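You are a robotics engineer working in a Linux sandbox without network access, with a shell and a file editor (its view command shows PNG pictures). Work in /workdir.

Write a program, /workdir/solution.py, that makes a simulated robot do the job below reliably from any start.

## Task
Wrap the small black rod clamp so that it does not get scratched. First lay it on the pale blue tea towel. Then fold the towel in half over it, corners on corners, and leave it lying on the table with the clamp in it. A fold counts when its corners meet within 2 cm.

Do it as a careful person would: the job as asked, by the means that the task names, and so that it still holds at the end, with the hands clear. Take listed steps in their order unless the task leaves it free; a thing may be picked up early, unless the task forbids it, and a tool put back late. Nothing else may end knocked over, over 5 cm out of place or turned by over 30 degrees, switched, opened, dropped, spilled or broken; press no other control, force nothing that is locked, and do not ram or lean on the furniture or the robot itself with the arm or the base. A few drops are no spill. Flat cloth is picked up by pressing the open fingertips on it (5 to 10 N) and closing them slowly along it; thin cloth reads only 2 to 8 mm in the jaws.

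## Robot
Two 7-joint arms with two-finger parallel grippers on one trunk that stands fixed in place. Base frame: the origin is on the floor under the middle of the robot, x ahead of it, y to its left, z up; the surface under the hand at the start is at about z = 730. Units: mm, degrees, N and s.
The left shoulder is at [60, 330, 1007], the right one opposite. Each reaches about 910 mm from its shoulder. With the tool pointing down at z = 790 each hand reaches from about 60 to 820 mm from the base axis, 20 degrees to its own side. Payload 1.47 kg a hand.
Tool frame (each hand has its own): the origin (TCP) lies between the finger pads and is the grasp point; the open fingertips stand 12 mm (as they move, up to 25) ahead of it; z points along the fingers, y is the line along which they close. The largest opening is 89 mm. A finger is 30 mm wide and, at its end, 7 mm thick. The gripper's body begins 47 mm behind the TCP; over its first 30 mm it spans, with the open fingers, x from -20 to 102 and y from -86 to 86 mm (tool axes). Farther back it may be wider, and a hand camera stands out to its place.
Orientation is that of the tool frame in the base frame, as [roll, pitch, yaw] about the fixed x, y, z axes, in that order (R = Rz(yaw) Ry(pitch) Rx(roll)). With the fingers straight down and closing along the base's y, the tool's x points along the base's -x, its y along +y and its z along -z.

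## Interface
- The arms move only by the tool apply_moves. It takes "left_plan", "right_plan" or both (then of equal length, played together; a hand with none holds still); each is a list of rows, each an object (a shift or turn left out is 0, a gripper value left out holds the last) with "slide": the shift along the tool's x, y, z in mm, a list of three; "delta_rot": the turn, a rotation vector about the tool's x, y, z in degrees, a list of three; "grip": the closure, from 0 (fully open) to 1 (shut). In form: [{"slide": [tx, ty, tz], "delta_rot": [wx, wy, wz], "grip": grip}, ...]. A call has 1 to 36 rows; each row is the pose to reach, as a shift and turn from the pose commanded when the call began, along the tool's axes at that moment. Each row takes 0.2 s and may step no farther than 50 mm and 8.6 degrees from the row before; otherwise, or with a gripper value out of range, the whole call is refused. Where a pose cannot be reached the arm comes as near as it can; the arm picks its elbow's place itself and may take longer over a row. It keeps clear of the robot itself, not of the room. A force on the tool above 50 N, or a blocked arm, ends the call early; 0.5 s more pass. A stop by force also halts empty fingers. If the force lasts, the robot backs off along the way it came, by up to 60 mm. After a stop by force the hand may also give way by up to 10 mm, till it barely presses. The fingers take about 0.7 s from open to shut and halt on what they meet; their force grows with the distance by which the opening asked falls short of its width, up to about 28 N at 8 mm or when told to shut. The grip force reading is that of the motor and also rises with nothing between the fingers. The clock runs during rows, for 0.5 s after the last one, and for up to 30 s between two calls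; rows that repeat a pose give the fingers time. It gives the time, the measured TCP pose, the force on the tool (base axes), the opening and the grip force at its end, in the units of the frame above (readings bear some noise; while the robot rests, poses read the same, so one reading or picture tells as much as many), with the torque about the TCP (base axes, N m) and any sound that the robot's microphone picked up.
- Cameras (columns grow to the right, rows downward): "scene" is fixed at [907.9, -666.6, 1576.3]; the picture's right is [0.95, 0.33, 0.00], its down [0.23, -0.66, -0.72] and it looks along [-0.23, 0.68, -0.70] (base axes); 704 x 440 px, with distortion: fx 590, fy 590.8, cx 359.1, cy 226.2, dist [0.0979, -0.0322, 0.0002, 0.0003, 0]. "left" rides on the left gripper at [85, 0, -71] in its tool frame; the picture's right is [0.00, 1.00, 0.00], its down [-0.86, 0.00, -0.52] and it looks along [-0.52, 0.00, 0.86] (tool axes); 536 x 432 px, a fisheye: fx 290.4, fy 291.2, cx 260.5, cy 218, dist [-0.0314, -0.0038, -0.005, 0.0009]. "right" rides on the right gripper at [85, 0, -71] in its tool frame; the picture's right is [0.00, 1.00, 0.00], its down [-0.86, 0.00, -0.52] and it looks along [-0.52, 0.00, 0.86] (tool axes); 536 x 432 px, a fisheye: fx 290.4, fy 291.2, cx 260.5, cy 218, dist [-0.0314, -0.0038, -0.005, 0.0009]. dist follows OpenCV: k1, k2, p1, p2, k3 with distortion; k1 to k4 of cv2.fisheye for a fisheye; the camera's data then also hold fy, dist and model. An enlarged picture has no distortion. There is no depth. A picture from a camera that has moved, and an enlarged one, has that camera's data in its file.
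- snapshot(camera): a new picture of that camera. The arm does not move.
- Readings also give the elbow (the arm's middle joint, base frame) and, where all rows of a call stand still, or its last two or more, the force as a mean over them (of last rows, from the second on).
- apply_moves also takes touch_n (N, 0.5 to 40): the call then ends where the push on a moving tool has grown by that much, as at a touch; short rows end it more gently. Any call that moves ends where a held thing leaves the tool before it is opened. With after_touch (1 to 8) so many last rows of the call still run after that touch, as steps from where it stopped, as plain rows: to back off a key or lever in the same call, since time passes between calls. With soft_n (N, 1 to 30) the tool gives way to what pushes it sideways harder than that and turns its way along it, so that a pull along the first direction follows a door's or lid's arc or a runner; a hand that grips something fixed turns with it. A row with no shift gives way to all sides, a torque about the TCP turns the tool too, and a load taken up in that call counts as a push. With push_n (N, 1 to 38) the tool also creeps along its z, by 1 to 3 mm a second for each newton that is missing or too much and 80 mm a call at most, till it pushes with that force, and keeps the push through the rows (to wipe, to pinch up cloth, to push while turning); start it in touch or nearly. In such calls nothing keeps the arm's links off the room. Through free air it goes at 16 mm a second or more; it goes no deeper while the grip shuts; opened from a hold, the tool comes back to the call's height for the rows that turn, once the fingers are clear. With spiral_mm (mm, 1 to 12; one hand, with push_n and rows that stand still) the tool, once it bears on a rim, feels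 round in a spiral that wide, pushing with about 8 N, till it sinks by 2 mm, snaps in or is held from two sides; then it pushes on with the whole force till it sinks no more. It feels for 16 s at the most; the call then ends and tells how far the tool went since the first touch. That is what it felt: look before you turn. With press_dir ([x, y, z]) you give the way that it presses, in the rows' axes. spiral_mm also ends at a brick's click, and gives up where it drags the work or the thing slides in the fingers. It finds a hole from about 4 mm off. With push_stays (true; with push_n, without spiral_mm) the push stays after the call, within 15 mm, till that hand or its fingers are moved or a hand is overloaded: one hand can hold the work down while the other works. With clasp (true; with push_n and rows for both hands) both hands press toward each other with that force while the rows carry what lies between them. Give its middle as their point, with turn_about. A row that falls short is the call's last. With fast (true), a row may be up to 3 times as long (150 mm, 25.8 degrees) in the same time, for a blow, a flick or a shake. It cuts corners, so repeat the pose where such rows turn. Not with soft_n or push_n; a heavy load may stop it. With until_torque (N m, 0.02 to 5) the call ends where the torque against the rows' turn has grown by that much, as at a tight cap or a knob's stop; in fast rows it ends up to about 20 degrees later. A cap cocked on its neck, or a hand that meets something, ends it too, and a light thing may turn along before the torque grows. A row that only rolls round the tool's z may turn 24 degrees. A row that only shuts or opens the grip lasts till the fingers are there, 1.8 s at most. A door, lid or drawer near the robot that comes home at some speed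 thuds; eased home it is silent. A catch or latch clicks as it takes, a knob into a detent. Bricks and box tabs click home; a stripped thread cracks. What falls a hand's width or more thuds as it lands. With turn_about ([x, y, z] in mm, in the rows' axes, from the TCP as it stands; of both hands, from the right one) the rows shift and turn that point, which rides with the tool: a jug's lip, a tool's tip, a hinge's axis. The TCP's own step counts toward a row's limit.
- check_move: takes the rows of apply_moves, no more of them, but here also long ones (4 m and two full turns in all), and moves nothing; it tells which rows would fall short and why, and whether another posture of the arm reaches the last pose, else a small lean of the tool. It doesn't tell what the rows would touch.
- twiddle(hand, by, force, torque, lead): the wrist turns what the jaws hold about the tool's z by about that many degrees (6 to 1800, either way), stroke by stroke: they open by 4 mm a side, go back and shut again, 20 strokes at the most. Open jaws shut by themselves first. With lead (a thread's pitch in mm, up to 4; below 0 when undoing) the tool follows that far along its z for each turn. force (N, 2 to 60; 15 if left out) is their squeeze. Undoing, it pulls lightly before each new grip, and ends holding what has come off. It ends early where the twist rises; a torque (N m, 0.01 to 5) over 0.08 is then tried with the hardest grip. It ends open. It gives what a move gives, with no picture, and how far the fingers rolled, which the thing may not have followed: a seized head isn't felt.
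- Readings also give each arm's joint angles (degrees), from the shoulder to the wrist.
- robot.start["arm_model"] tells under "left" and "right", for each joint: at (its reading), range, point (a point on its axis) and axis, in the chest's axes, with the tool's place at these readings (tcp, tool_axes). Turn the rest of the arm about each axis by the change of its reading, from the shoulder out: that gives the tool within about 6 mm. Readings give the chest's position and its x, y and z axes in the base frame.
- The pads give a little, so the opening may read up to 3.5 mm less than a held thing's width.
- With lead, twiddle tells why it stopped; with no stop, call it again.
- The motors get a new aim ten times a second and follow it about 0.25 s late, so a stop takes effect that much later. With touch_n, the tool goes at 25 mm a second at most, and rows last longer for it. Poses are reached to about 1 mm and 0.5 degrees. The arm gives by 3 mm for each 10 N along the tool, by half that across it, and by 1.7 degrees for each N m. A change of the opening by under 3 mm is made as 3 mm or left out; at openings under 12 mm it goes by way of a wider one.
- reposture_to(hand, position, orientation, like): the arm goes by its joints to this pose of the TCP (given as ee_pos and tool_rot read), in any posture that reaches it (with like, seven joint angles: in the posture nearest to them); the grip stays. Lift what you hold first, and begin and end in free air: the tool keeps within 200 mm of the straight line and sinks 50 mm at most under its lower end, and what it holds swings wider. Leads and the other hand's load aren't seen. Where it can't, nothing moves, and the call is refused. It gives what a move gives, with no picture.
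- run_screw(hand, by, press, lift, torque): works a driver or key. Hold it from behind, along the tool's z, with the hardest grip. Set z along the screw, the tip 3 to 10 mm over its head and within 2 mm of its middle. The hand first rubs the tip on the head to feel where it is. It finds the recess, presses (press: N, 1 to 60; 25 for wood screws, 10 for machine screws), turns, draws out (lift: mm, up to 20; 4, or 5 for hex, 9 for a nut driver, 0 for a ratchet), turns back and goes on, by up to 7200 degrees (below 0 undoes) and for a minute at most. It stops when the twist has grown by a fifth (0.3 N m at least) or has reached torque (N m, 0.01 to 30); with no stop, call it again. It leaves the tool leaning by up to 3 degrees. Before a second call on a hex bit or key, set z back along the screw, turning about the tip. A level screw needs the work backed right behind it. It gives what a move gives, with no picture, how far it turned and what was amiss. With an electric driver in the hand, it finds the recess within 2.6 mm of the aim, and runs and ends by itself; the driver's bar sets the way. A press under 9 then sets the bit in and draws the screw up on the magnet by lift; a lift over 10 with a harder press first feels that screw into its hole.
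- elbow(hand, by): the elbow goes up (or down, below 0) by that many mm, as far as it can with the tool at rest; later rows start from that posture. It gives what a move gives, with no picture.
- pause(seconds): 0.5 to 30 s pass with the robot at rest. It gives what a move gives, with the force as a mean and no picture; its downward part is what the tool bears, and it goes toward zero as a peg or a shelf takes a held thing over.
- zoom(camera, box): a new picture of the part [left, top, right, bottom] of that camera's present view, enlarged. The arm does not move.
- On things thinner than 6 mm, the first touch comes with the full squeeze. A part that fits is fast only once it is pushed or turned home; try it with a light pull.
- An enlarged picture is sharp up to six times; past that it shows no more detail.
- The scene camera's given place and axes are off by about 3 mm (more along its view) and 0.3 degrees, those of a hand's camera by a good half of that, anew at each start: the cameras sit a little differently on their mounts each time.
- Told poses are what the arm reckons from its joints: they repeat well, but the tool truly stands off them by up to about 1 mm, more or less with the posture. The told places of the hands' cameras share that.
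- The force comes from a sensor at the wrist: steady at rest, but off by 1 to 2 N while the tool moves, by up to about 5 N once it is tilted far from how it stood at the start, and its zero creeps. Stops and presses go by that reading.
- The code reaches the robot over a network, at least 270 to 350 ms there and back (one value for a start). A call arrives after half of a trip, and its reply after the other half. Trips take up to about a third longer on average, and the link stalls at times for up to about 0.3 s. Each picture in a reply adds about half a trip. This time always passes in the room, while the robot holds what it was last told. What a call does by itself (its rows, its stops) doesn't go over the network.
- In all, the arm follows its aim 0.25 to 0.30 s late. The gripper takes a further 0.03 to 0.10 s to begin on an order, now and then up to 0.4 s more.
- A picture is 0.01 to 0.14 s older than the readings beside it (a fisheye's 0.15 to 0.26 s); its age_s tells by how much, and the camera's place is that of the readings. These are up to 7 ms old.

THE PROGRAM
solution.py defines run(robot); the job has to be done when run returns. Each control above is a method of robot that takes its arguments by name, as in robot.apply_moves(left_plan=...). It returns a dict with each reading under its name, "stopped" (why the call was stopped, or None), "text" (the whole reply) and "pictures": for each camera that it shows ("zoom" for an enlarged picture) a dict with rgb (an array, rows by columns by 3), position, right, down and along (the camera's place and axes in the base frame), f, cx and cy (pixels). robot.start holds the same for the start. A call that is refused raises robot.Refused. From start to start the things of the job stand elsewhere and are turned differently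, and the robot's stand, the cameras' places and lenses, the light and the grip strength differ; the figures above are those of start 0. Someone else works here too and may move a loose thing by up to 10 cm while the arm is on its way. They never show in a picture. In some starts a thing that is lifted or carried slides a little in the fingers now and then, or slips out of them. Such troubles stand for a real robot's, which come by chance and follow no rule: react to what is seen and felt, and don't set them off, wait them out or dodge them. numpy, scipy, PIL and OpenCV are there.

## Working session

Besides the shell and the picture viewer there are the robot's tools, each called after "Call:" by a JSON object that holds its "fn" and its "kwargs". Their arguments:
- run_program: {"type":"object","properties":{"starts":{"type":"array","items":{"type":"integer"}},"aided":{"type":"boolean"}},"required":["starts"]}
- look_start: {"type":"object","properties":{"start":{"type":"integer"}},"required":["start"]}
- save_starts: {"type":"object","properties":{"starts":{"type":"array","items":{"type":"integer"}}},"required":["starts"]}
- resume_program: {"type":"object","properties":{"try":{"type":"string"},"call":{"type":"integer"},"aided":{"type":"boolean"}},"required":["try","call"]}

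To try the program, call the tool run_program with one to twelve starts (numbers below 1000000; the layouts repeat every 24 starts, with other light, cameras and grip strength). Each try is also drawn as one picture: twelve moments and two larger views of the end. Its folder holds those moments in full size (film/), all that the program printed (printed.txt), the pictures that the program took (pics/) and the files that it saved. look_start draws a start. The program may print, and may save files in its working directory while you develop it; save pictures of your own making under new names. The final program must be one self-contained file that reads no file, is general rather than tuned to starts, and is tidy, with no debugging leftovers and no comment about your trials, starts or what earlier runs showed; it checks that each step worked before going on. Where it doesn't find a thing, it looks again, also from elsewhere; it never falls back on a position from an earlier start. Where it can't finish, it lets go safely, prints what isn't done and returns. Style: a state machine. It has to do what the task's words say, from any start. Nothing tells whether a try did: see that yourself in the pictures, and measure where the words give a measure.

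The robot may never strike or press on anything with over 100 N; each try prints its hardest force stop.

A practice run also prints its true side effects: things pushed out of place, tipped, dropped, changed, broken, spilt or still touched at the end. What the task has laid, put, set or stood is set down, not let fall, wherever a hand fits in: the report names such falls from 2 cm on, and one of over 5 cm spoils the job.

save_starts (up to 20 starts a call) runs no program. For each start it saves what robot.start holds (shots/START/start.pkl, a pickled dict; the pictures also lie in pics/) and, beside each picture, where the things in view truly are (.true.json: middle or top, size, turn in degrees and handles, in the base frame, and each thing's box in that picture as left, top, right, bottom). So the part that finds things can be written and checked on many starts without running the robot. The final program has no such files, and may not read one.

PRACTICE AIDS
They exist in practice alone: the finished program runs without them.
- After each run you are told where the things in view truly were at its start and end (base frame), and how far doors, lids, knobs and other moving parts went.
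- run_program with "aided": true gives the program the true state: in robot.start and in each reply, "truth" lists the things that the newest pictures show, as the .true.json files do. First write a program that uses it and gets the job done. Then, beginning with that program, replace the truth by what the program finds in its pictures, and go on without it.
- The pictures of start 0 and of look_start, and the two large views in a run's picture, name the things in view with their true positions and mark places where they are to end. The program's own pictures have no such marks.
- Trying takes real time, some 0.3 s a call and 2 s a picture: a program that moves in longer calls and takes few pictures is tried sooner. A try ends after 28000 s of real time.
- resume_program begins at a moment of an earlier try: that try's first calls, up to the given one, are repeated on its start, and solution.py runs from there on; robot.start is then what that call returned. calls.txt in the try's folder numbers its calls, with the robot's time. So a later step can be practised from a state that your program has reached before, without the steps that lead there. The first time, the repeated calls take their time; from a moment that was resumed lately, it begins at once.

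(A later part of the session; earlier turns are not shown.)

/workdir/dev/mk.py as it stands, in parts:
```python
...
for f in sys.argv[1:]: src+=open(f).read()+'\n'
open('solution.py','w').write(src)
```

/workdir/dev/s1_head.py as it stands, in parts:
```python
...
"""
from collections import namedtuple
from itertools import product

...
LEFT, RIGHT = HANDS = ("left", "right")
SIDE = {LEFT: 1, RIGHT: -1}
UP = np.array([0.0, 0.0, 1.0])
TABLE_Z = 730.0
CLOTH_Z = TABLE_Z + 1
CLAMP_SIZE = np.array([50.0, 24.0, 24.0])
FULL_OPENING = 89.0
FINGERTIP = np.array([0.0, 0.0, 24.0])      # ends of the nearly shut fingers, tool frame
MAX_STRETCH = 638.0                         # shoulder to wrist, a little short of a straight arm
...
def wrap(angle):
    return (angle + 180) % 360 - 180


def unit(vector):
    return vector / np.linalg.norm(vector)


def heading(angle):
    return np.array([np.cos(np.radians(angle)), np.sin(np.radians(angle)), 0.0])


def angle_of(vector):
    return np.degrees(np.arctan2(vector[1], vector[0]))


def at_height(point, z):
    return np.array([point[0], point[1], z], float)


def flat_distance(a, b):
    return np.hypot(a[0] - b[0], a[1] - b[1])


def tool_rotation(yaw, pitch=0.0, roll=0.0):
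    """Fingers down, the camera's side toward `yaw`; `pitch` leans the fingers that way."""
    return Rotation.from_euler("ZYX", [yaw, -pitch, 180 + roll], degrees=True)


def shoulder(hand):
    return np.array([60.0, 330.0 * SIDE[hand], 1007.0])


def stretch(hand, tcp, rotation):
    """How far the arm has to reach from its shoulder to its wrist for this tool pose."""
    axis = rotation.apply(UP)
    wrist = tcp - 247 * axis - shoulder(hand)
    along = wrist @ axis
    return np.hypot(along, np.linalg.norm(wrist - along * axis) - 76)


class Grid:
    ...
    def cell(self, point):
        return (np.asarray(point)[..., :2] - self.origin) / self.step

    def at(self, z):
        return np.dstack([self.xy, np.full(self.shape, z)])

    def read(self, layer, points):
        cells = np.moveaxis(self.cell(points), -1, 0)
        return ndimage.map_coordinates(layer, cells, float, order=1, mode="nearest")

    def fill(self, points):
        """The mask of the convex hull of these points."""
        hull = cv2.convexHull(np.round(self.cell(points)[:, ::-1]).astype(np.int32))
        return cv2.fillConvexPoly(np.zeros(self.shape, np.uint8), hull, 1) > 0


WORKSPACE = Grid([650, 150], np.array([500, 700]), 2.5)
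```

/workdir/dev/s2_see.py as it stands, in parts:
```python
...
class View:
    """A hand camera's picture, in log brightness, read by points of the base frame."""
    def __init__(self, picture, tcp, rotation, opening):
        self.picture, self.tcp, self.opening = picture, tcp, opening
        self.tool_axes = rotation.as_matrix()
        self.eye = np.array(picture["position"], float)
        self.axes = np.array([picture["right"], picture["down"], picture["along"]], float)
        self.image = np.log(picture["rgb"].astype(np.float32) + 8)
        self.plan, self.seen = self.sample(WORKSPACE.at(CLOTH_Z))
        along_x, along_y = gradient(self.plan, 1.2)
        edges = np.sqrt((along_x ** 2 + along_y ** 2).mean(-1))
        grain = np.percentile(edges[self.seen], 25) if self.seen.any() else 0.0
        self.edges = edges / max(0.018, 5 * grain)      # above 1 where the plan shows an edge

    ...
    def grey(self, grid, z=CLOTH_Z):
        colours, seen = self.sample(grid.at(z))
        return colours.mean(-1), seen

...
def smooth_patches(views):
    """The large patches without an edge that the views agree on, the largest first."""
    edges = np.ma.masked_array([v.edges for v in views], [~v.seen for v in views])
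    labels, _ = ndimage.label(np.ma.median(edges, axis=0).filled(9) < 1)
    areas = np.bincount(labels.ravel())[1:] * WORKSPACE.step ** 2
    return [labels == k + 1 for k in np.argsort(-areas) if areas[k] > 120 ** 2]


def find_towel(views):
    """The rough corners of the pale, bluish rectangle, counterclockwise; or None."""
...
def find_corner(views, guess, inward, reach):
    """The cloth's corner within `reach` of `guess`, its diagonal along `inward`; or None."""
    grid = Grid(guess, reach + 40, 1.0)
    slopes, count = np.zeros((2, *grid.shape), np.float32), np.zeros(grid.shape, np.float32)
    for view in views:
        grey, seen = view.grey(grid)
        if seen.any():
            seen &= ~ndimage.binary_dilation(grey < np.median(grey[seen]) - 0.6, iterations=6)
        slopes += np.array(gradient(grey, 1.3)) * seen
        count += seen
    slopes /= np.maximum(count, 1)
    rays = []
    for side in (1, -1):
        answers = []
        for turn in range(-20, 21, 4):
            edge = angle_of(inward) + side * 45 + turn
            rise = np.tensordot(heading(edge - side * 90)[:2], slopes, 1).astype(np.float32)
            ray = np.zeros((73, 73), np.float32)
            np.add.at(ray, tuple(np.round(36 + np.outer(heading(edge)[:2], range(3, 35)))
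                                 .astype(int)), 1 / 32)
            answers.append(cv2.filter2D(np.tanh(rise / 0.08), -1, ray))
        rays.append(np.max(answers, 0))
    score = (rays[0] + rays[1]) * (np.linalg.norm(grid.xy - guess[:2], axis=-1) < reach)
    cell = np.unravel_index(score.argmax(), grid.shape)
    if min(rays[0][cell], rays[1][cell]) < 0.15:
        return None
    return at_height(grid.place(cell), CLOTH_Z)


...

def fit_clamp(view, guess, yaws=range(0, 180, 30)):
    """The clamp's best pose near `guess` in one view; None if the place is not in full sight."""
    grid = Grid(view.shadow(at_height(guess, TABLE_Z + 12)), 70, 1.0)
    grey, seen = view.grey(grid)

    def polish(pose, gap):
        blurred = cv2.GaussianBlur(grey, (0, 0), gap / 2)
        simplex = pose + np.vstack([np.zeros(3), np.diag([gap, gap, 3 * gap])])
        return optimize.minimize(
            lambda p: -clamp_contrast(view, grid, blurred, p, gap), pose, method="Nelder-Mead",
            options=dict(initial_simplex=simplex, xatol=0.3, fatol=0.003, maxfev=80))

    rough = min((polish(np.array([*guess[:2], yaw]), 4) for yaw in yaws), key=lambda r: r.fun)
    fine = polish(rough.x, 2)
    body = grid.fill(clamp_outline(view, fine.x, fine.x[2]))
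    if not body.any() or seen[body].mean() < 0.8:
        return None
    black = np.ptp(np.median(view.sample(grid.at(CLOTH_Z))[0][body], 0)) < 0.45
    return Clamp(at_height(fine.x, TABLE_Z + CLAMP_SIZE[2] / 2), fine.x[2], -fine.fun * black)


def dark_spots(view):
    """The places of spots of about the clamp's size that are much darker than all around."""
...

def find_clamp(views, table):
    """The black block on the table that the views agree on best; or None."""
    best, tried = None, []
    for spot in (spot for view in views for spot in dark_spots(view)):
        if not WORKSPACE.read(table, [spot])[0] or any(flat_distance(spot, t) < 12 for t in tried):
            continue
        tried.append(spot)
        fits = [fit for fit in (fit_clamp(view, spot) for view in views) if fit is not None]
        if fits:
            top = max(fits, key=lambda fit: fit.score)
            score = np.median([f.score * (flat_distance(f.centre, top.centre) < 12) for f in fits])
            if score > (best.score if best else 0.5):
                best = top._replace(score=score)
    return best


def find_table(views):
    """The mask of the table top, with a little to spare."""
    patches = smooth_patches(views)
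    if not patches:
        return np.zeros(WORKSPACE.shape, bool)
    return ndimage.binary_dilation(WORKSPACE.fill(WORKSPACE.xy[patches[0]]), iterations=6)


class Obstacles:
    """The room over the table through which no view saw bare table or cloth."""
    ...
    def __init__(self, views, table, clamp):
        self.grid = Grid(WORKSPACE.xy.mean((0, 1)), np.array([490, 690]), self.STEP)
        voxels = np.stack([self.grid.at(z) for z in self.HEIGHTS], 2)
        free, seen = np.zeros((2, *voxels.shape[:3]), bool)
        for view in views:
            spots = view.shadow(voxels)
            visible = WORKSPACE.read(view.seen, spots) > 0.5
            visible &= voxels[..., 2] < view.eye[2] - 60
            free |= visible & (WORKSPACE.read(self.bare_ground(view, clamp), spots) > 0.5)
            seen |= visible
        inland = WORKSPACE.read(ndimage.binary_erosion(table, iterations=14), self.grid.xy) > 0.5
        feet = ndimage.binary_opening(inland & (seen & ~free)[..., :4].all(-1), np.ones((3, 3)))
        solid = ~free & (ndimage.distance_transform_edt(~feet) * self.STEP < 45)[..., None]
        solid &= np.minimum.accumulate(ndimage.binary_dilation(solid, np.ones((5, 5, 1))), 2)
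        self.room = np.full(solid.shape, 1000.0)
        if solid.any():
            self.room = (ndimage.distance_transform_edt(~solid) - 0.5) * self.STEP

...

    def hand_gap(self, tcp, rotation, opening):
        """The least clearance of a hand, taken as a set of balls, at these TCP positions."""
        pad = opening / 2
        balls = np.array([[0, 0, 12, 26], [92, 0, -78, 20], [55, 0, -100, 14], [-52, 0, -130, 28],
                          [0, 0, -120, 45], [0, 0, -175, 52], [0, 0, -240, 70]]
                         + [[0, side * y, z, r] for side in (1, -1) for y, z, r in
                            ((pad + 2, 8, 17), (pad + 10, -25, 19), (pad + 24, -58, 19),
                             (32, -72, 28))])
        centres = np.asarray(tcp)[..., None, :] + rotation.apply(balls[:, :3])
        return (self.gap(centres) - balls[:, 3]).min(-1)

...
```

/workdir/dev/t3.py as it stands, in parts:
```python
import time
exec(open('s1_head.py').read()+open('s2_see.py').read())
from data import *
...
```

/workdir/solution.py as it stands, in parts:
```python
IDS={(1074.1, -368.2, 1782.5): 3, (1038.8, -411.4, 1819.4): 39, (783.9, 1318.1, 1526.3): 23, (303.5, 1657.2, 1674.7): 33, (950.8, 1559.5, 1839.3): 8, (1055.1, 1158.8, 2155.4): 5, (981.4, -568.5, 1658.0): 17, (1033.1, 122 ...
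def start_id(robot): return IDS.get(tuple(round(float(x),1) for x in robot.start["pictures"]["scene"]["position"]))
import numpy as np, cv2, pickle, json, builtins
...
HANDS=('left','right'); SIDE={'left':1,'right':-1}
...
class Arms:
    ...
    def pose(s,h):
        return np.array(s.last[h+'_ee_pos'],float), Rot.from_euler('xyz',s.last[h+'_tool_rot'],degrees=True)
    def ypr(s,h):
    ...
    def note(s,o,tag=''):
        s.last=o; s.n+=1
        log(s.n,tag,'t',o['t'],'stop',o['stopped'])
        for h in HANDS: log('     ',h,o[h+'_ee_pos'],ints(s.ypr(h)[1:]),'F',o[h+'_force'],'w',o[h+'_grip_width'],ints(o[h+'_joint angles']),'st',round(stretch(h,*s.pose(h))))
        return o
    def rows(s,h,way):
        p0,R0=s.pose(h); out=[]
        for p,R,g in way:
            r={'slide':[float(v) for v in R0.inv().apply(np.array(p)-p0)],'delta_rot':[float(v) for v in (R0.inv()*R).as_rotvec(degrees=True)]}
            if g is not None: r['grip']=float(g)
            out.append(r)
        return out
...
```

View /workdir/v/a.png

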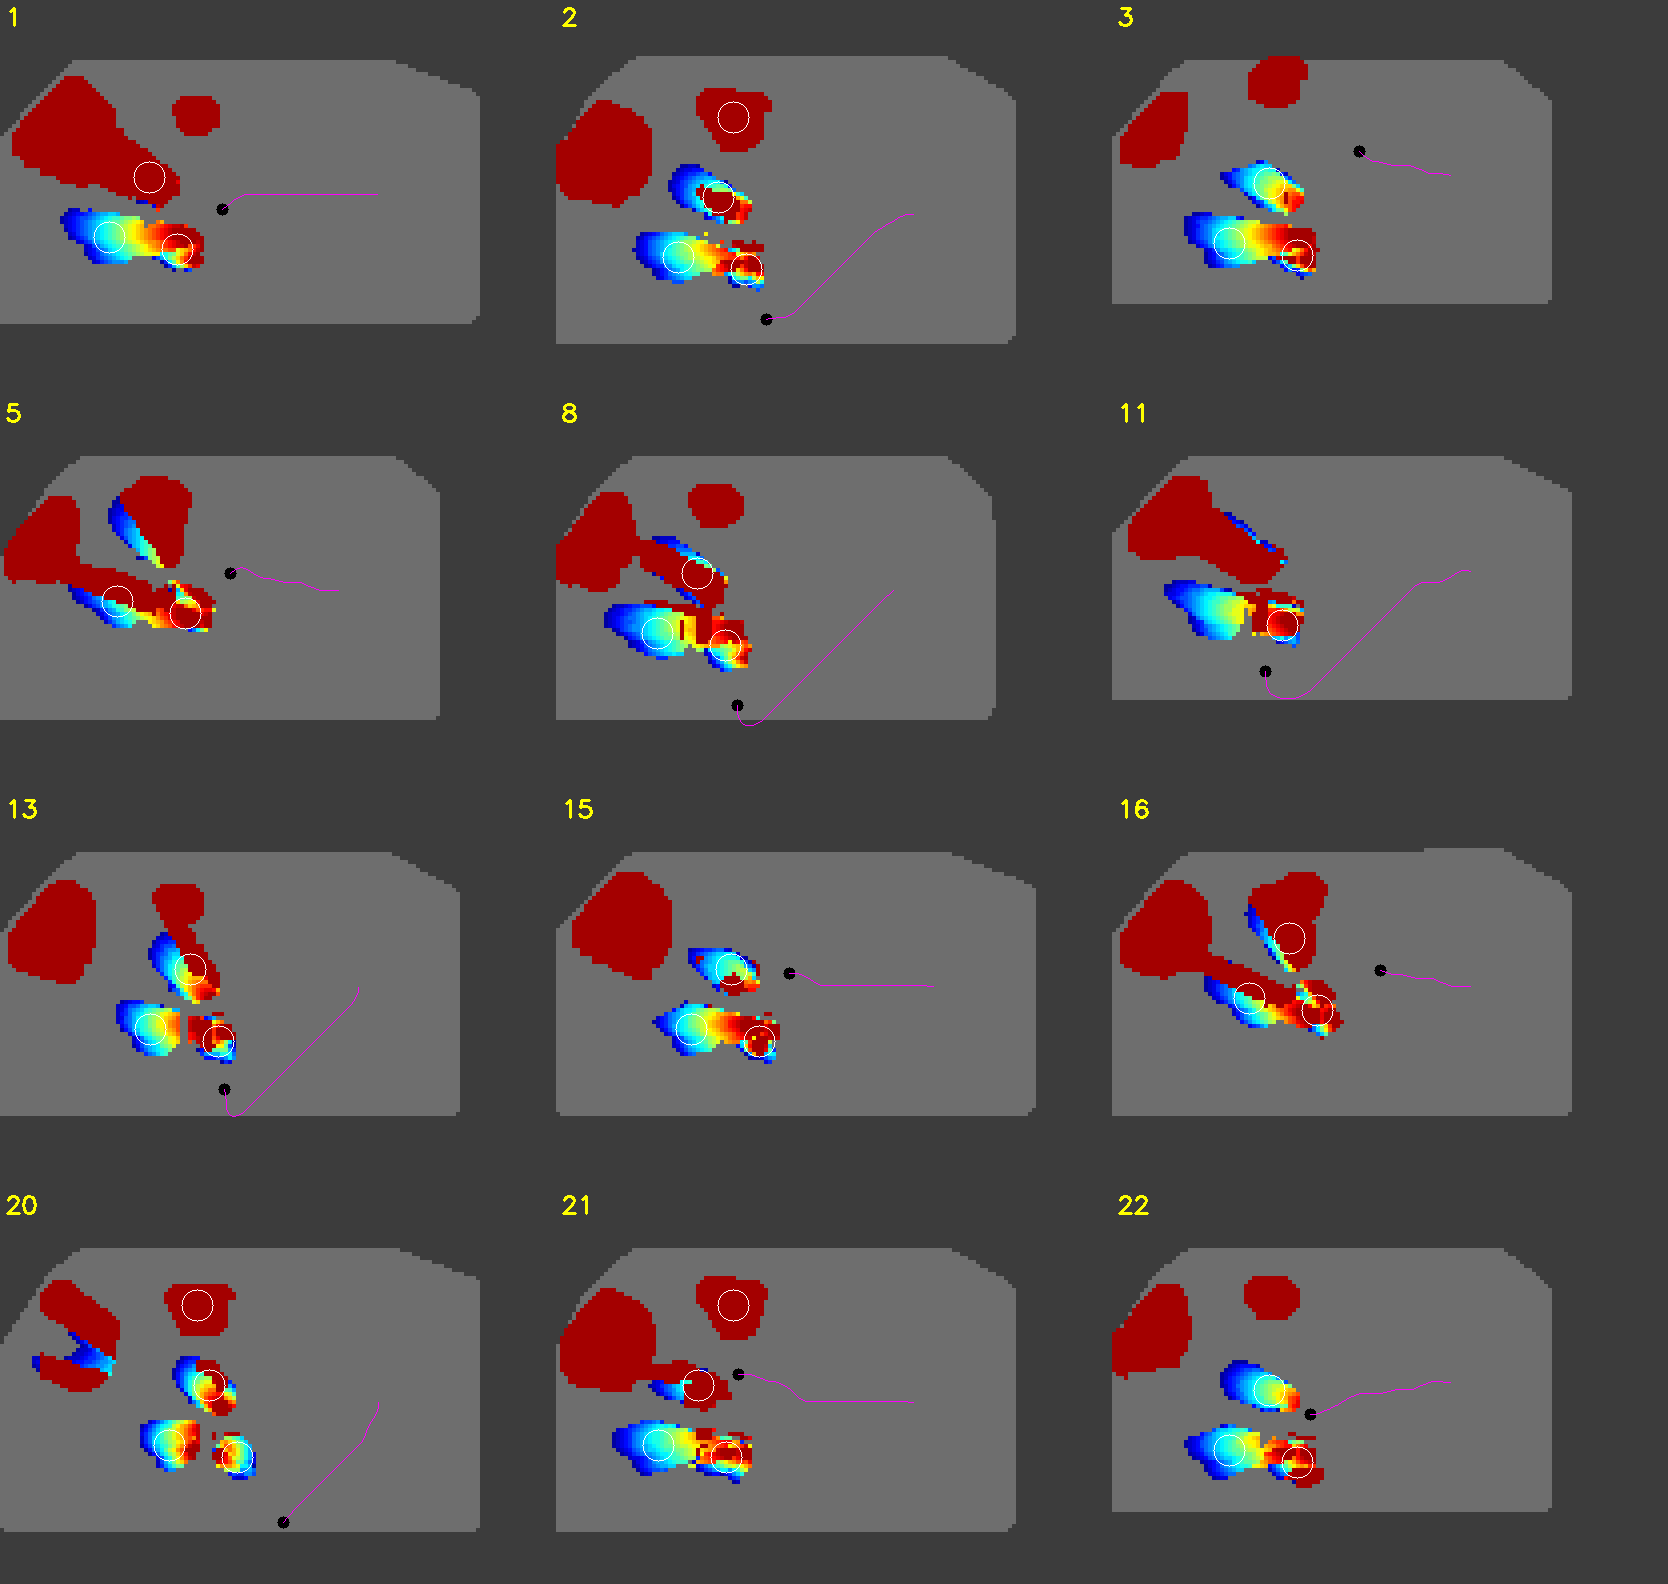

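```bash
cd /workdir/dev && python3 - <<'EOF'
s=open('s2_see.py').read()
i=s.index('    def hand_gap')
s=s[:i]+'''    def hand_gap(self, tips, rotations, opening):
        """The least clearance of a hand, taken as a set of balls, over a series of poses."""
        pad = opening / 2
        balls = np.array([[0, 0, 12, 26], [92, 0, -78, 20], [55, 0, -100, 14], [-52, 0, -130, 28],
                          [0, 0, -120, 45], [0, 0, -175, 52], [0, 0, -240, 70]]
                         + [[0, side * y, z, radius] for side in (1, -1) for y, z, radius in
                            ((pad + 2, 8, 17), (pad + 10, -25, 19), (pad + 24, -58, 19),
                             (32, -72, 28))])
        centres = np.array([tip + rotation.apply(balls[:, :3] - FINGERTIP)
                            for tip, rotation in zip(tips, rotations)])
        return (self.gap(centres) - balls[:, 3]).min()

    def route(self, start, goal):
        """A level way for the fingertips that keeps off obstacles and the table's edge."""
        room = np.minimum(self.gap(self.grid.at(start[2])), self.inland + 20)
        costs = (1 + 40 * np.clip(1 - room / 100, 0, 1) ** 4).ravel()
        index = np.arange(costs.size).reshape(self.grid.shape)
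        first = np.tile(index[1:-1, 1:-1].ravel(), 4)
        moves = np.repeat([[1, 0], [0, 1], [1, 1], [1, -1]], len(first) // 4, axis=0)
        second = first + moves @ [self.grid.shape[1], 1]
        weights = np.linalg.norm(moves, axis=1) * (costs[first] + costs[second])
        graph = sparse.csr_matrix((weights, (first, second)), (costs.size, costs.size))
        node, end = (index[tuple(np.round(self.grid.cell(p)).astype(int))] for p in (start, goal))
        _, toward_end = dijkstra(graph, False, end, return_predecessors=True)
        way = [start]
        while toward_end[node] >= 0:
            node = toward_end[node]
            way.append(at_height(self.grid.xy.reshape(-1, 2)[node], start[2]))
        way = np.array(way + [at_height(goal, start[2])])
        way[1:-1] = ndimage.uniform_filter1d(way, 5, axis=0, mode="nearest")[1:-1]
        return way

'''
s=s.replace('''        inland = WORKSPACE.read(ndimage.binary_erosion(table, iterations=14), self.grid.xy) > 0.5
        feet = ndimage.binary_opening(inland & (seen & ~free)[..., :4].all(-1), np.ones((3, 3)))
''','''        self.inland = WORKSPACE.read(table, self.grid.xy)
        feet = (self.inland > 35) & (seen & ~free)[..., :4].all(-1)
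        feet = ndimage.binary_opening(feet, np.ones((3, 3)))
''')
s=s.replace('''    """The mask of the table top, with a little to spare."""
    patches = smooth_patches(views)
    if not patches:
        return np.zeros(WORKSPACE.shape, bool)
    return ndimage.binary_dilation(WORKSPACE.fill(WORKSPACE.xy[patches[0]]), iterations=6)
''','''    """How far each place lies inside the table's edge (0 off the table, with some to spare)."""
    top = WORKSPACE.fill(WORKSPACE.xy[smooth_patches(views)[0]])
    return ndimage.distance_transform_edt(ndimage.binary_dilation(top, iterations=6), WORKSPACE.step)
''')
s=s.replace('''def find_clamp(views, table):
    """The black block on the table that the views agree on best; or None."""
    best, tried = None, []
    for spot in (spot for view in views for spot in dark_spots(view)):
        if not WORKSPACE.read(table, [spot])[0] or any(flat_distance(spot, t) < 12 for t in tried):
            continue
        tried.append(spot)
        fits = [fit for fit in (fit_clamp(view, spot) for view in views) if fit is not None]
        if fits:
            top = max(fits, key=lambda fit: fit.score)
            score = np.median([f.score * (flat_distance(f.centre, top.centre) < 12) for f in fits])
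            if score > (best.score if best else 0.5):
                best = top._replace(score=score)
    return best
''','''def find_clamp(views, table):
    """The black block on the table that fits best, by the views from nearest above; or None."""
    best, tried = None, []
    for spot in (spot for view in views for spot in dark_spots(view)):
        if not WORKSPACE.read(table, [spot])[0] or any(flat_distance(spot, t) < 15 for t in tried):
            continue
        tried.append(spot)
        nearest = sorted(views, key=lambda view: flat_distance(view.eye, spot))
        fits = list(islice(filter(None, (fit_clamp(view, spot) for view in nearest)), 3))
        if fits:
            top = max(fits, key=lambda fit: fit.score)
            score = np.median([f.score * (flat_distance(f.centre, top.centre) < 15) for f in fits])
            if score > (best.score if best else 0.5):
                best = top._replace(score=score)
    return best
''')
s=s.replace('''def fit_clamp(view, guess, yaws=range(0, 180, 30)):''','''def fit_clamp(view, guess):''')
s=s.replace('''    grey, seen = view.grey(grid)

    def polish''','''    grey, seen = view.grey(grid)
    if not grid.read(seen, [guess])[0]:
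        return None

    def polish''')
s=s.replace('''    rough = min((polish(np.array([*guess[:2], yaw]), 4) for yaw in yaws), key=lambda r: r.fun)
''','''    starts = [np.array([*guess[:2], yaw]) for yaw in range(0, 180, 45)]
    rough = min((polish(start, 4) for start in starts), key=lambda result: result.fun)
''')
open('s2_see.py','w').write(s)
s=open('s1_head.py').read()
s=s.replace('from collections import namedtuple\nfrom itertools import product','from collections import Counter, namedtuple\nfrom itertools import islice, product')
s=s.replace('''def stretch(hand, tcp, rotation):
    """How far the arm has to reach from its shoulder to its wrist for this tool pose."""
    axis = rotation.apply(UP)
    wrist = tcp - 247 * axis - shoulder(hand)
''','''def near_bearing(hand, point, yaw):
    """The same yaw, within half a turn of the arm's own direction, as the wrist needs it."""
    bearing = angle_of(point - shoulder(hand))
    return bearing + wrap(yaw - bearing)


def stretch(hand, tip, rotation):
    """How far the arm has to reach from its shoulder to its wrist for this fingertip pose."""
    axis = rotation.apply(UP)
    wrist = tip - (247 + FINGERTIP[2]) * axis - shoulder(hand)
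''')
open('s1_head.py','w').write(s)
EOF
cat > s3_move.py <<'EOF'

# ---------------------------------------------------------------- moving

class Blocked(Exception):
    """A move ended before its goal."""


class Hands:
    """Both arms. Poses are those of the fingertips, with angles as in tool_rotation."""

    def __init__(self, robot):
        self.robot, self.reading = robot, robot.start
        self.camera_error = {hand: np.zeros(3) for hand in HANDS}       # tool frame

    def rotation(self, hand):
        return Rotation.from_euler("xyz", self.reading[hand + "_tool_rot"], degrees=True)

    def tcp(self, hand):
        return np.array(self.reading[hand + "_ee_pos"], float)

    def tip(self, hand):
        return self.tcp(hand) + self.rotation(hand).apply(FINGERTIP)

    def angles(self, hand):
        yaw, pitch, roll = self.rotation(hand).as_euler("ZYX", degrees=True)
        return np.array([near_bearing(hand, self.tip(hand), yaw), -pitch, wrap(roll - 180)])

    def opening(self, hand):
        return self.reading[hand + "_grip_width"]

    def look(self, hand):
        picture = dict(self.robot.snapshot(camera=hand)["pictures"][hand])
        picture["position"] = picture["position"] - self.rotation(hand).apply(self.camera_error[hand])
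        return View(picture, self.tcp(hand), self.rotation(hand), self.opening(hand))

    def row(self, hand, tip, rotation, opening):
        to_tool = self.rotation(hand).inv()
        row = {"slide": to_tool.apply(tip - rotation.apply(FINGERTIP) - self.tcp(hand)).tolist(),
               "delta_rot": (to_tool * rotation).as_rotvec(degrees=True).tolist()}
        if opening is not None:
            row["grip"] = float(np.clip(1 - opening / FULL_OPENING, 0, 1))
        return row

    def play(self, ways, **options):
        """Run each hand through its (tip, rotation, opening) rows; True if a touch ended it."""
        for first in range(0, len(next(iter(ways.values()))), 36):
            plans = {hand + "_plan": [self.row(hand, *pose) for pose in way[first:first + 36]]
                     for hand, way in ways.items()}
            self.reading = self.robot.apply_moves(**plans, **options)
            if self.reading["stopped"]:
                if "touch_n" in options:
                    return True
                raise Blocked(self.reading["stopped"])
        if not options and any(np.linalg.norm(self.tip(h) - ways[h][-1][0]) > 15 for h in ways):
            raise Blocked("a pose was out of reach")
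        return False

    def move(self, goals, step=40.0, opening=None, arc=0.0, turn_share=1.0, **options):
        """Take hands to their (tip, angles), straight or in an arc, turning in the first share."""
        starts, changes, count = {}, {}, 1
        for hand, (tip, (yaw, pitch, roll)) in goals.items():
            starts[hand] = np.r_[self.tip(hand), self.angles(hand)]
            changes[hand] = np.r_[tip, near_bearing(hand, tip, yaw), pitch, roll] - starts[hand]
            count = max(count, np.linalg.norm(changes[hand][:3]) / step,
                        np.linalg.norm(changes[hand][3:]) / turn_share / 6.5)
        shares = np.linspace(0, 1, int(np.ceil(count)) + 1)[1:]
        ways = {hand: [(start[:3] + changes[hand][:3] * s + UP * arc * np.sin(np.pi * s),
                        tool_rotation(*start[3:] + changes[hand][3:] * min(1, s / turn_share)),
                        opening) for s in shares] for hand, start in starts.items()}
        return self.play(ways, **options)

    def shift(self, shifts, **options):
        return self.move({hand: (self.tip(hand) + shift, self.angles(hand))
                          for hand, shift in shifts.items()}, **options)

    def raise_to(self, z, hands=HANDS, **options):
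        self.shift({hand: UP * max(0, z - self.tip(hand)[2]) for hand in hands}, **options)

    def grip(self, openings):
        self.play({hand: [(self.tip(hand), self.rotation(hand), opening)]
                   for hand, opening in openings.items()})

    def press(self, hand, force, steps, **options):
        """Push down with `force` through (shift, opening) steps."""
        tip, rotation = self.tip(hand), self.rotation(hand)
        self.play({hand: [(tip + shift, rotation, opening) for shift, opening in steps]},
                  push_n=force, press_dir=rotation.inv().apply(-UP).tolist(), **options)

    def go_home(self):
        """Straight up, then into a posture that leaves the wrists room to turn both ways."""
        self.raise_to(TRAVEL_Z, opening=FULL_OPENING)
        for hand in HANDS:
            self.reading = self.robot.reposture_to(
                hand=hand, position=[400, 330 * SIDE[hand], TRAVEL_Z + 40],
                orientation=[180, 0, 0], like=[-40, 10, 45, 125, -10, 70, 0])

EOF
cat > s4_job.py <<'EOF'

# ---------------------------------------------------------------- the job

Grasp = namedtuple("Grasp", "hand tip angles width way yaws")

# Survey poses (x, y, pitch): from far apart, so that the views also tell how high things are.
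SURVEY = [{LEFT: (420, 600, 30), RIGHT: (420, -400, 30)}, {LEFT: (610, 560, 10)},
          {LEFT: (650, 330, 20), RIGHT: (560, -260, 20)}, {LEFT: (600, 80, 10)},
          {LEFT: (420, 100, 30)}, {LEFT: (420, 350, 35)}]

CLAMP_PAST_FOLD = 60.0      # the clamp's place, from the towel's middle toward its far edge
CARRY_CLEARANCE = 34.0      # under the carried clamp

# The left jaws close along the diagonal and turn the corner up. The right jaws lean, close
# across the diagonal and bow the corner.
PINCH_FORCE = 7.0
PINCH_OPENING = {LEFT: 40.0, RIGHT: 32.0}
PINCH_INSET = {LEFT: 28.0, RIGHT: 33.5}     # the jaws' middle, from the corner along the diagonal
# Tool angles (yaw from the folding direction, pitch, roll) at each stage of the fold.
PINCH_ANGLES = {LEFT: (-135, 0, 0), RIGHT: (45, 40, 0)}
HOLD_ANGLES = {LEFT: (-113, 0, 0), RIGHT: (23, 0, 0)}
RELEASE_ANGLES = {LEFT: (-45, 0, -35), RIGHT: (-45, -32, 0)}
SMOOTH_ANGLES = {LEFT: (-45, 0, 0), RIGHT: (-45, 0, 0)}
HOLD_HEIGHT = 45.0


class Towel:
    """The towel's corners, named as the robot faces it, and its own directions."""

    def __init__(self, corners):
        """`corners` run counterclockwise."""
        first = np.argmax((corners + np.roll(corners, -1, 0))[:, 0])
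        far_right, far_left, near_left, near_right = np.roll(corners, -first, 0)
        self.far = {LEFT: far_left, RIGHT: far_right}
        self.near = {LEFT: near_left, RIGHT: near_right}
        self.centre = corners.mean(0)
        self.ahead = unit(far_left + far_right - near_left - near_right)
        self.left = np.cross(UP, self.ahead)
        self.length = (far_left + far_right - near_left - near_right) @ self.ahead / 2
        self.width = (far_left + near_left - far_right - near_right) @ self.left / 2

    def angles(self, relative):
        return np.add(relative, [angle_of(self.ahead), 0, 0])

    def inward(self, hand):
        """From this side's near corner toward the middle."""
        return unit(self.ahead - SIDE[hand] * self.left)

    def outward(self, hand):
        """From the middle toward this side's far corner."""
        return unit(self.ahead + SIDE[hand] * self.left)

    def clamp_place(self):
        return self.centre + CLAMP_PAST_FOLD * self.ahead

    def bears(self, clamp):
        """Whether the clamp lies where the fold will cover it well."""
        offset = clamp.centre - self.clamp_place()
        return abs(offset @ self.ahead) < 18 and abs(offset @ self.left) < 40


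def measure_towel(views):
    rough = find_towel(views)
    if rough is None:
        return None
    corners = [find_corner(views, corner, rough.mean(0) - corner, 35) for corner in rough]
    return None if any(corner is None for corner in corners) else Towel(np.array(corners))


class Job:
    """The state machine: each state is a method that returns the name of the next one."""

    TRIES = 8       # visits to one state before the job is given up

    def __init__(self, robot):
        self.hands, self.refused = Hands(robot), robot.Refused
        self.views, self.table, self.obstacles = [], None, None
        self.towel, self.clamp, self.grasp = None, None, None
        self.far_corners, self.laid_corners = {}, {}
        self.visits = Counter()
        self.undone = "the clamp is not on the towel and the towel is not folded"

    def work(self):
        state = "survey"
        while state not in ("done", "give_up"):
            self.visits[state] += 1
            try:
                state = getattr(self, state)() if self.visits[state] <= self.TRIES else "give_up"
            except (Blocked, self.refused) as trouble:
                print(f"{state}: {trouble}")
                state = "let_go"
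        self.let_go()
        print("The clamp is wrapped." if state == "done" else f"Not done: {self.undone}.")

    def let_go(self):
        """Set down what the hands hold, open them and lift them clear."""
        hands = self.hands
        try:
            for hand in HANDS:
                gripping = hands.reading[hand + "_gripper_force"] > 5 and hands.opening(hand) > 15
                if gripping:
                    hands.shift({hand: UP * (TABLE_Z - hands.tip(hand)[2])}, step=5, touch_n=4)
                hands.grip({hand: min(FULL_OPENING, hands.opening(hand) + 25)})
            hands.raise_to(TABLE_Z + 150, step=20)
        except (Blocked, self.refused) as trouble:
            print(f"let_go: {trouble}")
        return "survey"

    # ------------------------------------------------------------ the clamp

    def survey(self):
        """Look the table over for the towel, the clamp and whatever stands in the way."""
        hands = self.hands
        hands.go_home()
        self.views = [hands.look(hand) for hand in HANDS]
        aside = (self.visits["survey"] - 1) * heading(137 * self.visits["survey"])
        aside = 40 * aside / max(1, np.linalg.norm(aside))      # new viewpoints on a second look
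        for poses in SURVEY:
            hands.move({hand: (at_height((x, y), TRAVEL_Z + 10) + aside, (0, pitch, 0))
                        for hand, (x, y, pitch) in poses.items()})
            self.views += [hands.look(hand) for hand in poses]
        self.towel = measure_towel(self.views)
        if self.towel is None:
            print("survey: no flat towel in sight")
            return "survey"
        self.table = find_table(self.views)
        self.clamp = find_clamp(self.views, self.table)
        if self.clamp is None:
            print("survey: no clamp in sight")
            return "survey"
        self.obstacles = Obstacles(self.views, self.table, self.clamp)
        return "check_clamp" if self.towel.bears(self.clamp) else "reach"

    def plan_grasp(self):
        """The hand and its pose that take the clamp to the towel with the most room."""
        clamp, best, best_cost = self.clamp, None, np.inf
        level = self.obstacles.route(at_height(clamp.centre, CLOTH_Z + 5 + CARRY_CLEARANCE),
                                     self.towel.clamp_place())
        turned = np.clip(np.linspace(-0.7, 1, len(level)), 0, 1)
        for hand, turn, pitch, flip in product(HANDS, (0, 90, 180, 270), range(-30, 31, 10), (0, 180)):
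            width = CLAMP_SIZE[0] if turn % 180 else CLAMP_SIZE[1]
            way = level + UP * 15 * abs(np.sin(np.radians(pitch)))
            tip = way[0] - UP * CARRY_CLEARANCE
            first = near_bearing(hand, tip, clamp.yaw + turn)
            last = near_bearing(hand, way[-1], angle_of(self.towel.left) + turn + flip)
            yaws = first + (last - first) * turned
            twist = max(abs(yaws[k] - angle_of(way[k] - shoulder(hand))) for k in (0, -1))
            column = [tip + UP * z for z in (0, 25, 60, 120)]
            tips = column + list(way[::3]) + [way[-1] + UP * 40]
            rotations = [tool_rotation(yaw, pitch) for yaw in [first] * 4 + [*yaws[::3], last]]
            if twist > 150 or max(map(stretch, [hand] * len(tips), tips, rotations)) > MAX_STRETCH:
                continue
            gap = min(self.obstacles.hand_gap(column, rotations, width + 28),
                      self.obstacles.hand_gap(tips, rotations, width))
            cost = (3 * max(0, 15 - gap) + 0.5 * abs(pitch) + 0.6 * width + 0.05 * abs(last - first)
                    + 0.1 * twist + 0.05 * flat_distance(tip, shoulder(hand)))
            if cost < best_cost:
                best, best_cost = Grasp(hand, tip, (first, pitch, 0), width, way, yaws), cost
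        return best

    def reach(self):
        """Bring a hand over the clamp, and look whether it still lies there."""
        hands, before = self.hands, self.grasp
        self.grasp = grasp = self.plan_grasp()
        if grasp is None:
            self.undone = "the clamp is out of reach, and the towel is not folded"
            return "survey"
        hand, other = grasp.hand, HANDS[grasp.hand == LEFT]
        over = grasp.tip + UP * 120
        close_by = before and before.hand == hand and flat_distance(hands.tip(hand), over) < 150
        if close_by and hands.tip(hand)[2] < TRAVEL_Z:
            hands.raise_to(over[2], [hand])
        else:
            hands.raise_to(TRAVEL_Z)
            back = unit(at_height(shoulder(hand) - over, 0)) * max(0, flat_distance(over, shoulder(hand)) - 560)
            hands.move({hand: (at_height(over + back, TRAVEL_Z), (grasp.angles[0], 0, 0)),
                        other: (np.array([400, 380 * SIDE[other], TRAVEL_Z]), (0, 0, 0))})
        hands.move({hand: (over, grasp.angles)}, opening=grasp.width + 28)
        for height in (40, 0):
            planned, self.clamp = self.clamp, find_clamp([hands.look(hand)], self.table)
            if self.clamp is None:
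                return "look_for_clamp"
            turn = wrap(2 * (self.clamp.yaw - planned.yaw)) / 2
            if flat_distance(self.clamp.centre, planned.centre) > 12 or abs(turn) > 15:
                return "reach"
            grasp = grasp._replace(tip=at_height(self.clamp.centre, grasp.tip[2]),
                                   angles=np.add(grasp.angles, [turn, 0, 0]))
            if height:
                hands.move({hand: (grasp.tip + UP * height, grasp.angles)}, step=20)
        self.grasp = grasp
        return "pick_up"

    def look_for_clamp(self):
        """Look again from higher up, after the clamp has moved or slipped."""
        hands, hand = self.hands, self.grasp.hand
        hands.raise_to(TABLE_Z + 120, [hand], step=20)
        for height in (120, 220):
            hands.raise_to(TABLE_Z + height, [hand], opening=FULL_OPENING)
            self.clamp = find_clamp([hands.look(hand)], self.table)
            if self.clamp is not None:
                return "reach"
        return "survey"

    def pick_up(self):
        hands, grasp, hand = self.hands, self.grasp, self.grasp.hand
        if hands.move({hand: (grasp.tip, grasp.angles)}, step=5, touch_n=6):
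            print("pick_up: the fingers met something on the way down")
            return "look_for_clamp"
        hands.grip({hand: 0})
        if abs(hands.opening(hand) - grasp.width) > 5:
            print("pick_up: the jaws do not hold the clamp squarely")
            hands.grip({hand: min(FULL_OPENING, hands.opening(hand) + 28)})
            return "look_for_clamp"
        return "lay_down"

    def lay_down(self):
        """Carry the clamp low over the table and set it on the towel."""
        hands, grasp, hand = self.hands, self.grasp, self.grasp.hand
        pitch = grasp.angles[1]
        try:
            hands.shift({hand: UP * CARRY_CLEARANCE}, step=9)
            poses = np.vstack([np.r_[hands.tip(hand), hands.angles(hand)[0]],
                               np.c_[grasp.way, grasp.yaws][1:]])
            steps = np.diff(poses, axis=0)
            effort = np.maximum(np.linalg.norm(steps[:, :3], axis=1) / 20, np.abs(steps[:, 3]) / 7)
            progress = np.r_[0, np.cumsum(effort + 1e-6)]
            marks = np.linspace(0, progress[-1], int(progress[-1]) + 2)[1:]
            rows = np.transpose([np.interp(marks, progress, column) for column in poses.T])
            hands.play({hand: [(row[:3], tool_rotation(row[3], pitch), None) for row in rows]})
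        except Blocked:
            if hands.opening(hand) > grasp.width - 5 and "left the tool" not in str(hands.reading["stopped"]):
                raise
            print("lay_down: the clamp slipped out")
            return "look_for_clamp"
        hands.shift({hand: -UP * (CARRY_CLEARANCE + 4)}, step=4, touch_n=4)
        if "left the tool" in str(hands.reading["stopped"]):
            print("lay_down: the clamp slipped out")
            return "look_for_clamp"
        hands.grip({hand: grasp.width + 18})
        hands.shift({hand: UP * 40}, step=15)
        return "check_clamp"

    def view_towel(self, centre, height=250):
        """Pictures of the towel from both hands, left and right of it."""
        hands, views = self.hands, []
        for ahead, pitch in ((-150, 25), (-40, 25)):
            hands.move({hand: (at_height(centre + [ahead, 130 * SIDE[hand], 0], TABLE_Z + height),
                               (0, pitch, 0)) for hand in HANDS}, opening=FULL_OPENING)
            views += [hands.look(hand) for hand in HANDS]
        return views

    def check_clamp(self):
        """See that the towel lies open with the clamp on its far half."""
        views = self.view_towel(self.towel.centre)
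        towel, self.clamp = measure_towel(views), find_clamp(views, self.table)
        if towel is None or self.clamp is None:
            return "survey"
        self.towel, self.views = towel, views
        if not towel.bears(self.clamp):
            print("check_clamp: the clamp is not in its place")
            return "reach"
        self.undone = "the towel is not folded over the clamp"
        return "aim"

    # ------------------------------------------------------------ the towel

    def aim(self):
        """Measure the near corners closely, from opposite sides, which cancels camera errors."""
        hands, towel = self.hands, self.towel
        found = {hand: [] for hand in HANDS}
        for turn in (180, 0):
            hands.move({hand: (towel.near[hand] + UP * 100,
                               towel.angles((PINCH_ANGLES[hand][0] + turn, 0, 0))) for hand in HANDS})
            for hand in HANDS:
                corner = find_corner([hands.look(hand)], towel.near[hand], towel.inward(hand), 20)
                if corner is None:
                    print("aim: a corner is not where it was")
                    return "check_clamp"
                found[hand].append(corner)
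        for hand, (behind, ahead) in found.items():
            hands.camera_error[hand] += hands.rotation(hand).inv().apply(ahead - behind) / 2
            towel.near[hand] = (ahead + behind) / 2
        return "pinch"

    def pinch(self):
        """Press the open fingertips on both near corners and close them along the cloth."""
        hands, towel = self.hands, self.towel
        hands.grip(PINCH_OPENING)
        for height in (70, 5):
            goals = {}
            for hand in HANDS:
                lean = np.sin(np.radians(PINCH_ANGLES[hand][1]))
                tip = towel.near[hand] + towel.inward(hand) * PINCH_INSET[hand]
                goals[hand] = (tip + UP * (height + 15 * lean), towel.angles(PINCH_ANGLES[hand]))
            hands.move(goals, step=25)
        rest = [(0, None)] * 8
        hands.press(RIGHT, PINCH_FORCE, rest, push_stays=True)
        hands.press(LEFT, PINCH_FORCE, rest)
        shares = [*np.linspace(0, 1, 13)[1:], 1, 1]
        for hand in HANDS:
            follow = towel.inward(hand) * PINCH_OPENING[hand] / 2 * (hand == LEFT)
            hands.press(hand, PINCH_FORCE,
                        [(follow * s, PINCH_OPENING[hand] * (1 - s)) for s in shares])
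        hands.shift({hand: UP * 15 - 2 * SIDE[hand] * towel.left for hand in HANDS}, step=5)
        if not self.holds_cloth():
            print("pinch: a corner is not in the jaws")
            return "let_go"
        return "fold"

    def holds_cloth(self):
        return all(0.5 < self.hands.opening(hand) < 10 for hand in HANDS)

    def release_poses(self, far, span):
        """Where the hands hold the top corners when these lie on the far corners."""
        across = unit(far[LEFT] - far[RIGHT])
        ahead = np.cross(across, UP)
        left = far[LEFT] - 32 * across - 30 * ahead
        tips = {LEFT: left + UP * 10, RIGHT: left - (span - 1) * across - 3 * ahead + UP * 30}
        return {hand: (tips[hand], self.towel.angles(RELEASE_ANGLES[hand])) for hand in HANDS}

    def fold(self):
        """Draw the towel within reach, and carry the near corners onto the far ones."""
        hands, towel = self.hands, self.towel
        span = (hands.tip(LEFT) - hands.tip(RIGHT)) @ towel.left
        hands.move({hand: (at_height(hands.tip(hand), CLOTH_Z + HOLD_HEIGHT),
                           towel.angles(HOLD_ANGLES[hand])) for hand in HANDS}, step=4)
        poses = self.release_poses(towel.far, span)
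        for drag in range(40, 300, 5):
            if all(stretch(hand, tip + towel.outward(hand) * 45 - towel.ahead * drag + UP * 15,
                           tool_rotation(*angles)) < MAX_STRETCH
                   for hand, (tip, angles) in poses.items()):
                break
        hands.shift({hand: -towel.ahead * drag for hand in HANDS}, step=12)
        self.far_corners = {hand: towel.far[hand] - towel.ahead * drag for hand in HANDS}
        hands.move(self.release_poses(self.far_corners, span), step=10, arc=45, turn_share=0.67)
        return "release"

    def release(self):
        hands, towel = self.hands, self.towel
        for hand in HANDS:
            hands.look(hand)
        self.laid_corners = {LEFT: at_height(hands.tip(LEFT) + 38.5 * towel.outward(LEFT), CLOTH_Z),
                             RIGHT: self.far_corners[RIGHT]}
        tips = {hand: hands.tip(hand) for hand in HANDS}
        backward = hands.rotation(LEFT).apply([0, 1, 0])
        hands.play({hand: [(tips[hand] + backward * opening / 2 * (hand == LEFT),
                            hands.rotation(hand), opening) for opening in (12, 18, 24)]
                    for hand in HANDS})
        hands.shift({hand: towel.outward(hand) * 40 + UP * 15 for hand in HANDS}, step=6)
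        hands.move({hand: (hands.tip(hand) + UP * 45, towel.angles(SMOOTH_ANGLES[hand]))
                    for hand in HANDS}, step=15)
        return "smooth"

    def smooth(self):
        """Stroke both corners outward, and work the pinch's crease out of the left one."""
        hands, towel = self.hands, self.towel
        opening, inset = 36, {LEFT: 29, RIGHT: 15}
        hands.grip({LEFT: opening, RIGHT: 0})
        for back, height, step in ((60, 60, 40), (60, 14, 25), (16, 13, 6), (0, 3, 4)):
            hands.move({hand: (corner - towel.outward(hand) * (back + inset[hand]) + UP * height,
                               towel.angles(SMOOTH_ANGLES[hand]))
                        for hand, corner in self.laid_corners.items()}, step=step)
        hands.press(LEFT, 5, [(0, None)] * 5)
        hands.press(LEFT, 5, [(-towel.outward(LEFT) * closed / 2, opening - closed)
                              for closed in np.linspace(3.5, 17, 5)])
        hands.shift({hand: UP * 60 for hand in HANDS}, step=10)
        return "inspect"

    def inspect(self):
        hands, towel = self.hands, self.towel
        hands.move({hand: (corner + UP * 90 - towel.ahead * 30, towel.angles((0, 0, 0)))
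                    for hand, corner in self.laid_corners.items()}, opening=FULL_OPENING)
        close = [hands.look(hand) for hand in HANDS]
        views = self.view_towel(np.mean(list(self.laid_corners.values()), 0) - towel.ahead * 40, 200)
        return "done"


def run(robot):
    Job(robot).work()
EOF
python3 - <<'EOF'
s=open('/workdir/dev/s1_head.py').read()
s=s.replace('CLAMP_SIZE =','TRAVEL_Z = TABLE_Z + 310                    # fingertips clear of all that stands on the table\nCLAMP_SIZE =',1)
open('/workdir/dev/s1_head.py','w').write(s)
EOF
cat > hook.py <<'EOF'

# ======== development hooks ========
import pickle, builtins, traceback
np.set_printoptions(precision=1, suppress=True, linewidth=220)
def log(*a):
    with open('log.txt','a') as f: builtins.print(*a,file=f)
def ints(a): return str(np.round(a).astype(int).tolist()).replace(' ','')
DEV={'state':'','views':[],'truth':None,'n':0}
def true_thing(name):
    T=DEV['truth'] or []
    t=[t for t in T if t['name']==name]
    return t[0] if t else None
def true_corners(robot):
    o=robot.snapshot(camera='scene'); DEV['truth']=o.get('truth')
    t=true_thing('tea towel')
    return None if t is None else np.array(t['own_corners'])
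_look=Hands.look
def look(self,hand):
    o={}; snap=self.robot.snapshot
    class R:
        def snapshot(s,camera):
            o.update(snap(camera=camera)); return o
    real=self.robot; self.robot=R()
    try: v=_look(self,hand)
    finally: self.robot=real
    DEV['views'].append(dict(state=DEV['state'],hand=hand,picture=v.picture,tcp=v.tcp,R=v.tool_axes,opening=v.opening,truth=o.get('truth')))
    return v
Hands.look=look
_play=Hands.play
def play(self,ways,**kw):
    try: return _play(self,ways,**kw)
    finally:
        o=self.reading; log('  play',len(next(iter(ways.values()))),{k:v for k,v in kw.items() if k!='press_dir'},'t',o['t'],o['stopped'])
        for h in ways: log('      ',h,self.tip(h),ints(self.angles(h)),'err',round(float(np.linalg.norm(self.tip(h)-ways[h][-1][0])),1),'F',o[h+'_force'],'w',o[h+'_grip_width'],o[h+'_gripper_force'],ints(o[h+'_joint angles']),'st',round(stretch(h,self.tip(h),self.rotation(h))))
Hands.play=play
def report(job,name):
    robot=job.hands.robot
    if 'truth' not in robot.start or robot.start['truth'] is None: return
    if name not in ('aim','pinch','fold','release','smooth','adjust'): return
    K=true_corners(robot); t=job.towel
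    if K is None: return
    B=np.stack([t.ahead,t.left,UP]); f=lambda *M:'|'.join(ints(B@m)[1:-1] for m in M)
    log('TRUE',name,K.tolist(),true_thing('rod clamp'))
    if name=='aim': print('aim',f(t.near[LEFT]-K[1],t.near[RIGHT]-K[2],t.far[LEFT]-K[0],t.far[RIGHT]-K[3]),end=' ')
    elif name=='pinch': print('w',[job.hands.opening(h) for h in HANDS],end=' ')
    else:
        if name=='fold': print('far',f(K[0]-job.far_corners[LEFT],K[3]-job.far_corners[RIGHT]),end=' ')
        print(name,f(K[1]-K[0],K[2]-K[3]),end=' ')
def wrap_state(name):
    fn=getattr(Job,name)
    def w(self):
        DEV['state']=name; log('STATE',name)
        nxt=fn(self)
        if name=='reach' and self.grasp: log('  grasp',self.grasp.hand,self.grasp.tip,self.grasp.angles,self.grasp.width,self.grasp.yaws[-1])
        if name in('survey','reach','check_clamp','look_for_clamp'): log('  clamp',self.clamp)
        report(self,name); return nxt
    setattr(Job,name,w)
for _n in STATES: wrap_state(_n)
def run(robot):
    try: Job(robot).work()
    except Exception: print(traceback.format_exc()[-600:])
    pickle.dump(DEV['views'],open('views.pkl','wb'))
EOF
cat > build.py <<'EOF'
import sys,re
src=''.join(open('/workdir/dev/'+f).read() for f in ['s1_head.py','s2_see.py','s3_move.py','s4_job.py'])
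if 'final' not in sys.argv:
    job=src[src.index('class Job'):]
    states=sorted(set(re.findall(r'"([a-z_]+)"',job))&set(re.findall(r'    def ([a-z_]+)\(self\)',job)))
    src+='\nSTATES=%r\n'%states+open('/workdir/dev/hook.py').read()
    for f in sys.argv[1:]: src+=open('/workdir/dev/'+f).read()
open('/workdir/solution.py','w').write(src)
compile(src,'solution.py','exec')
EOF
python3 build.py && grep STATES= ../solution.py
```

```text
STATES=['aim', 'check_clamp', 'fold', 'inspect', 'lay_down', 'let_go', 'look_for_clamp', 'pick_up', 'pinch', 'reach', 'release', 'smooth', 'survey']
```

Call:
{"fn": "run_program", "kwargs": {"starts": [22], "aided": true}}

```text
start 22: the program ran to its end; ended at 175 s after 93 calls; force stops 0; side effects: none; picture: runs/027_start22/film.png
truly, at the start (base frame, mm): rod clamp middle [579.0, 348.0, 742.0], turned -166.0 degrees; tea towel middle [599.0, -1.0, 731.0], its own corners [[728.0, 179.0, 731.0], [430.0, 129.0, 731.0], [475.0, -171.0, 731.0], [773.0, -121.0, 731.0]], 100% lying open; tea table top top [715.0, 350.0, 730.0], turned -90.0 degrees; mug middle [459.0, 380.0, 777.0], turned -140.0 degrees; mug middle [489.0, 550.0, 777.0], turned 180.0 degrees; mug middle [639.0, 450.0, 777.0], turned -100.0 degrees
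truly, at the end (base frame, mm): tea towel middle [540.0, -10.0, 735.0], its own corners [[582.0, 146.0, 731.0], [589.0, 146.0, 732.0], [646.0, -129.0, 731.0], [616.0, -150.0, 731.0]], 53% lying open; tea table top top [715.0, 350.0, 730.0], turned -90.0 degrees; mug middle [459.0, 380.0, 777.0], turned -140.0 degrees; mug middle [639.0, 450.0, 777.0], turned -100.0 degrees
truly, parts that move: kettle lid turns from 0 (shut) to 82 (open) degrees: -0 at the start, -0 to -0 on the way, -0 at the end; kettle switch turns from 0 (shut) to 14 (open) degrees: 0 at the start, 0 to 0 on the way, 0 at the end
aim 0,1,0|0,-1,0|1,1,0|1,2,0 w [2.5, 2.0] far -9,-4,0|-26,-4,0 fold -30,-36,8|-12,40,61 release -18,-25,26|32,16,1 smooth 7,-1,1|33,15,0 The clamp is wrapped.
```

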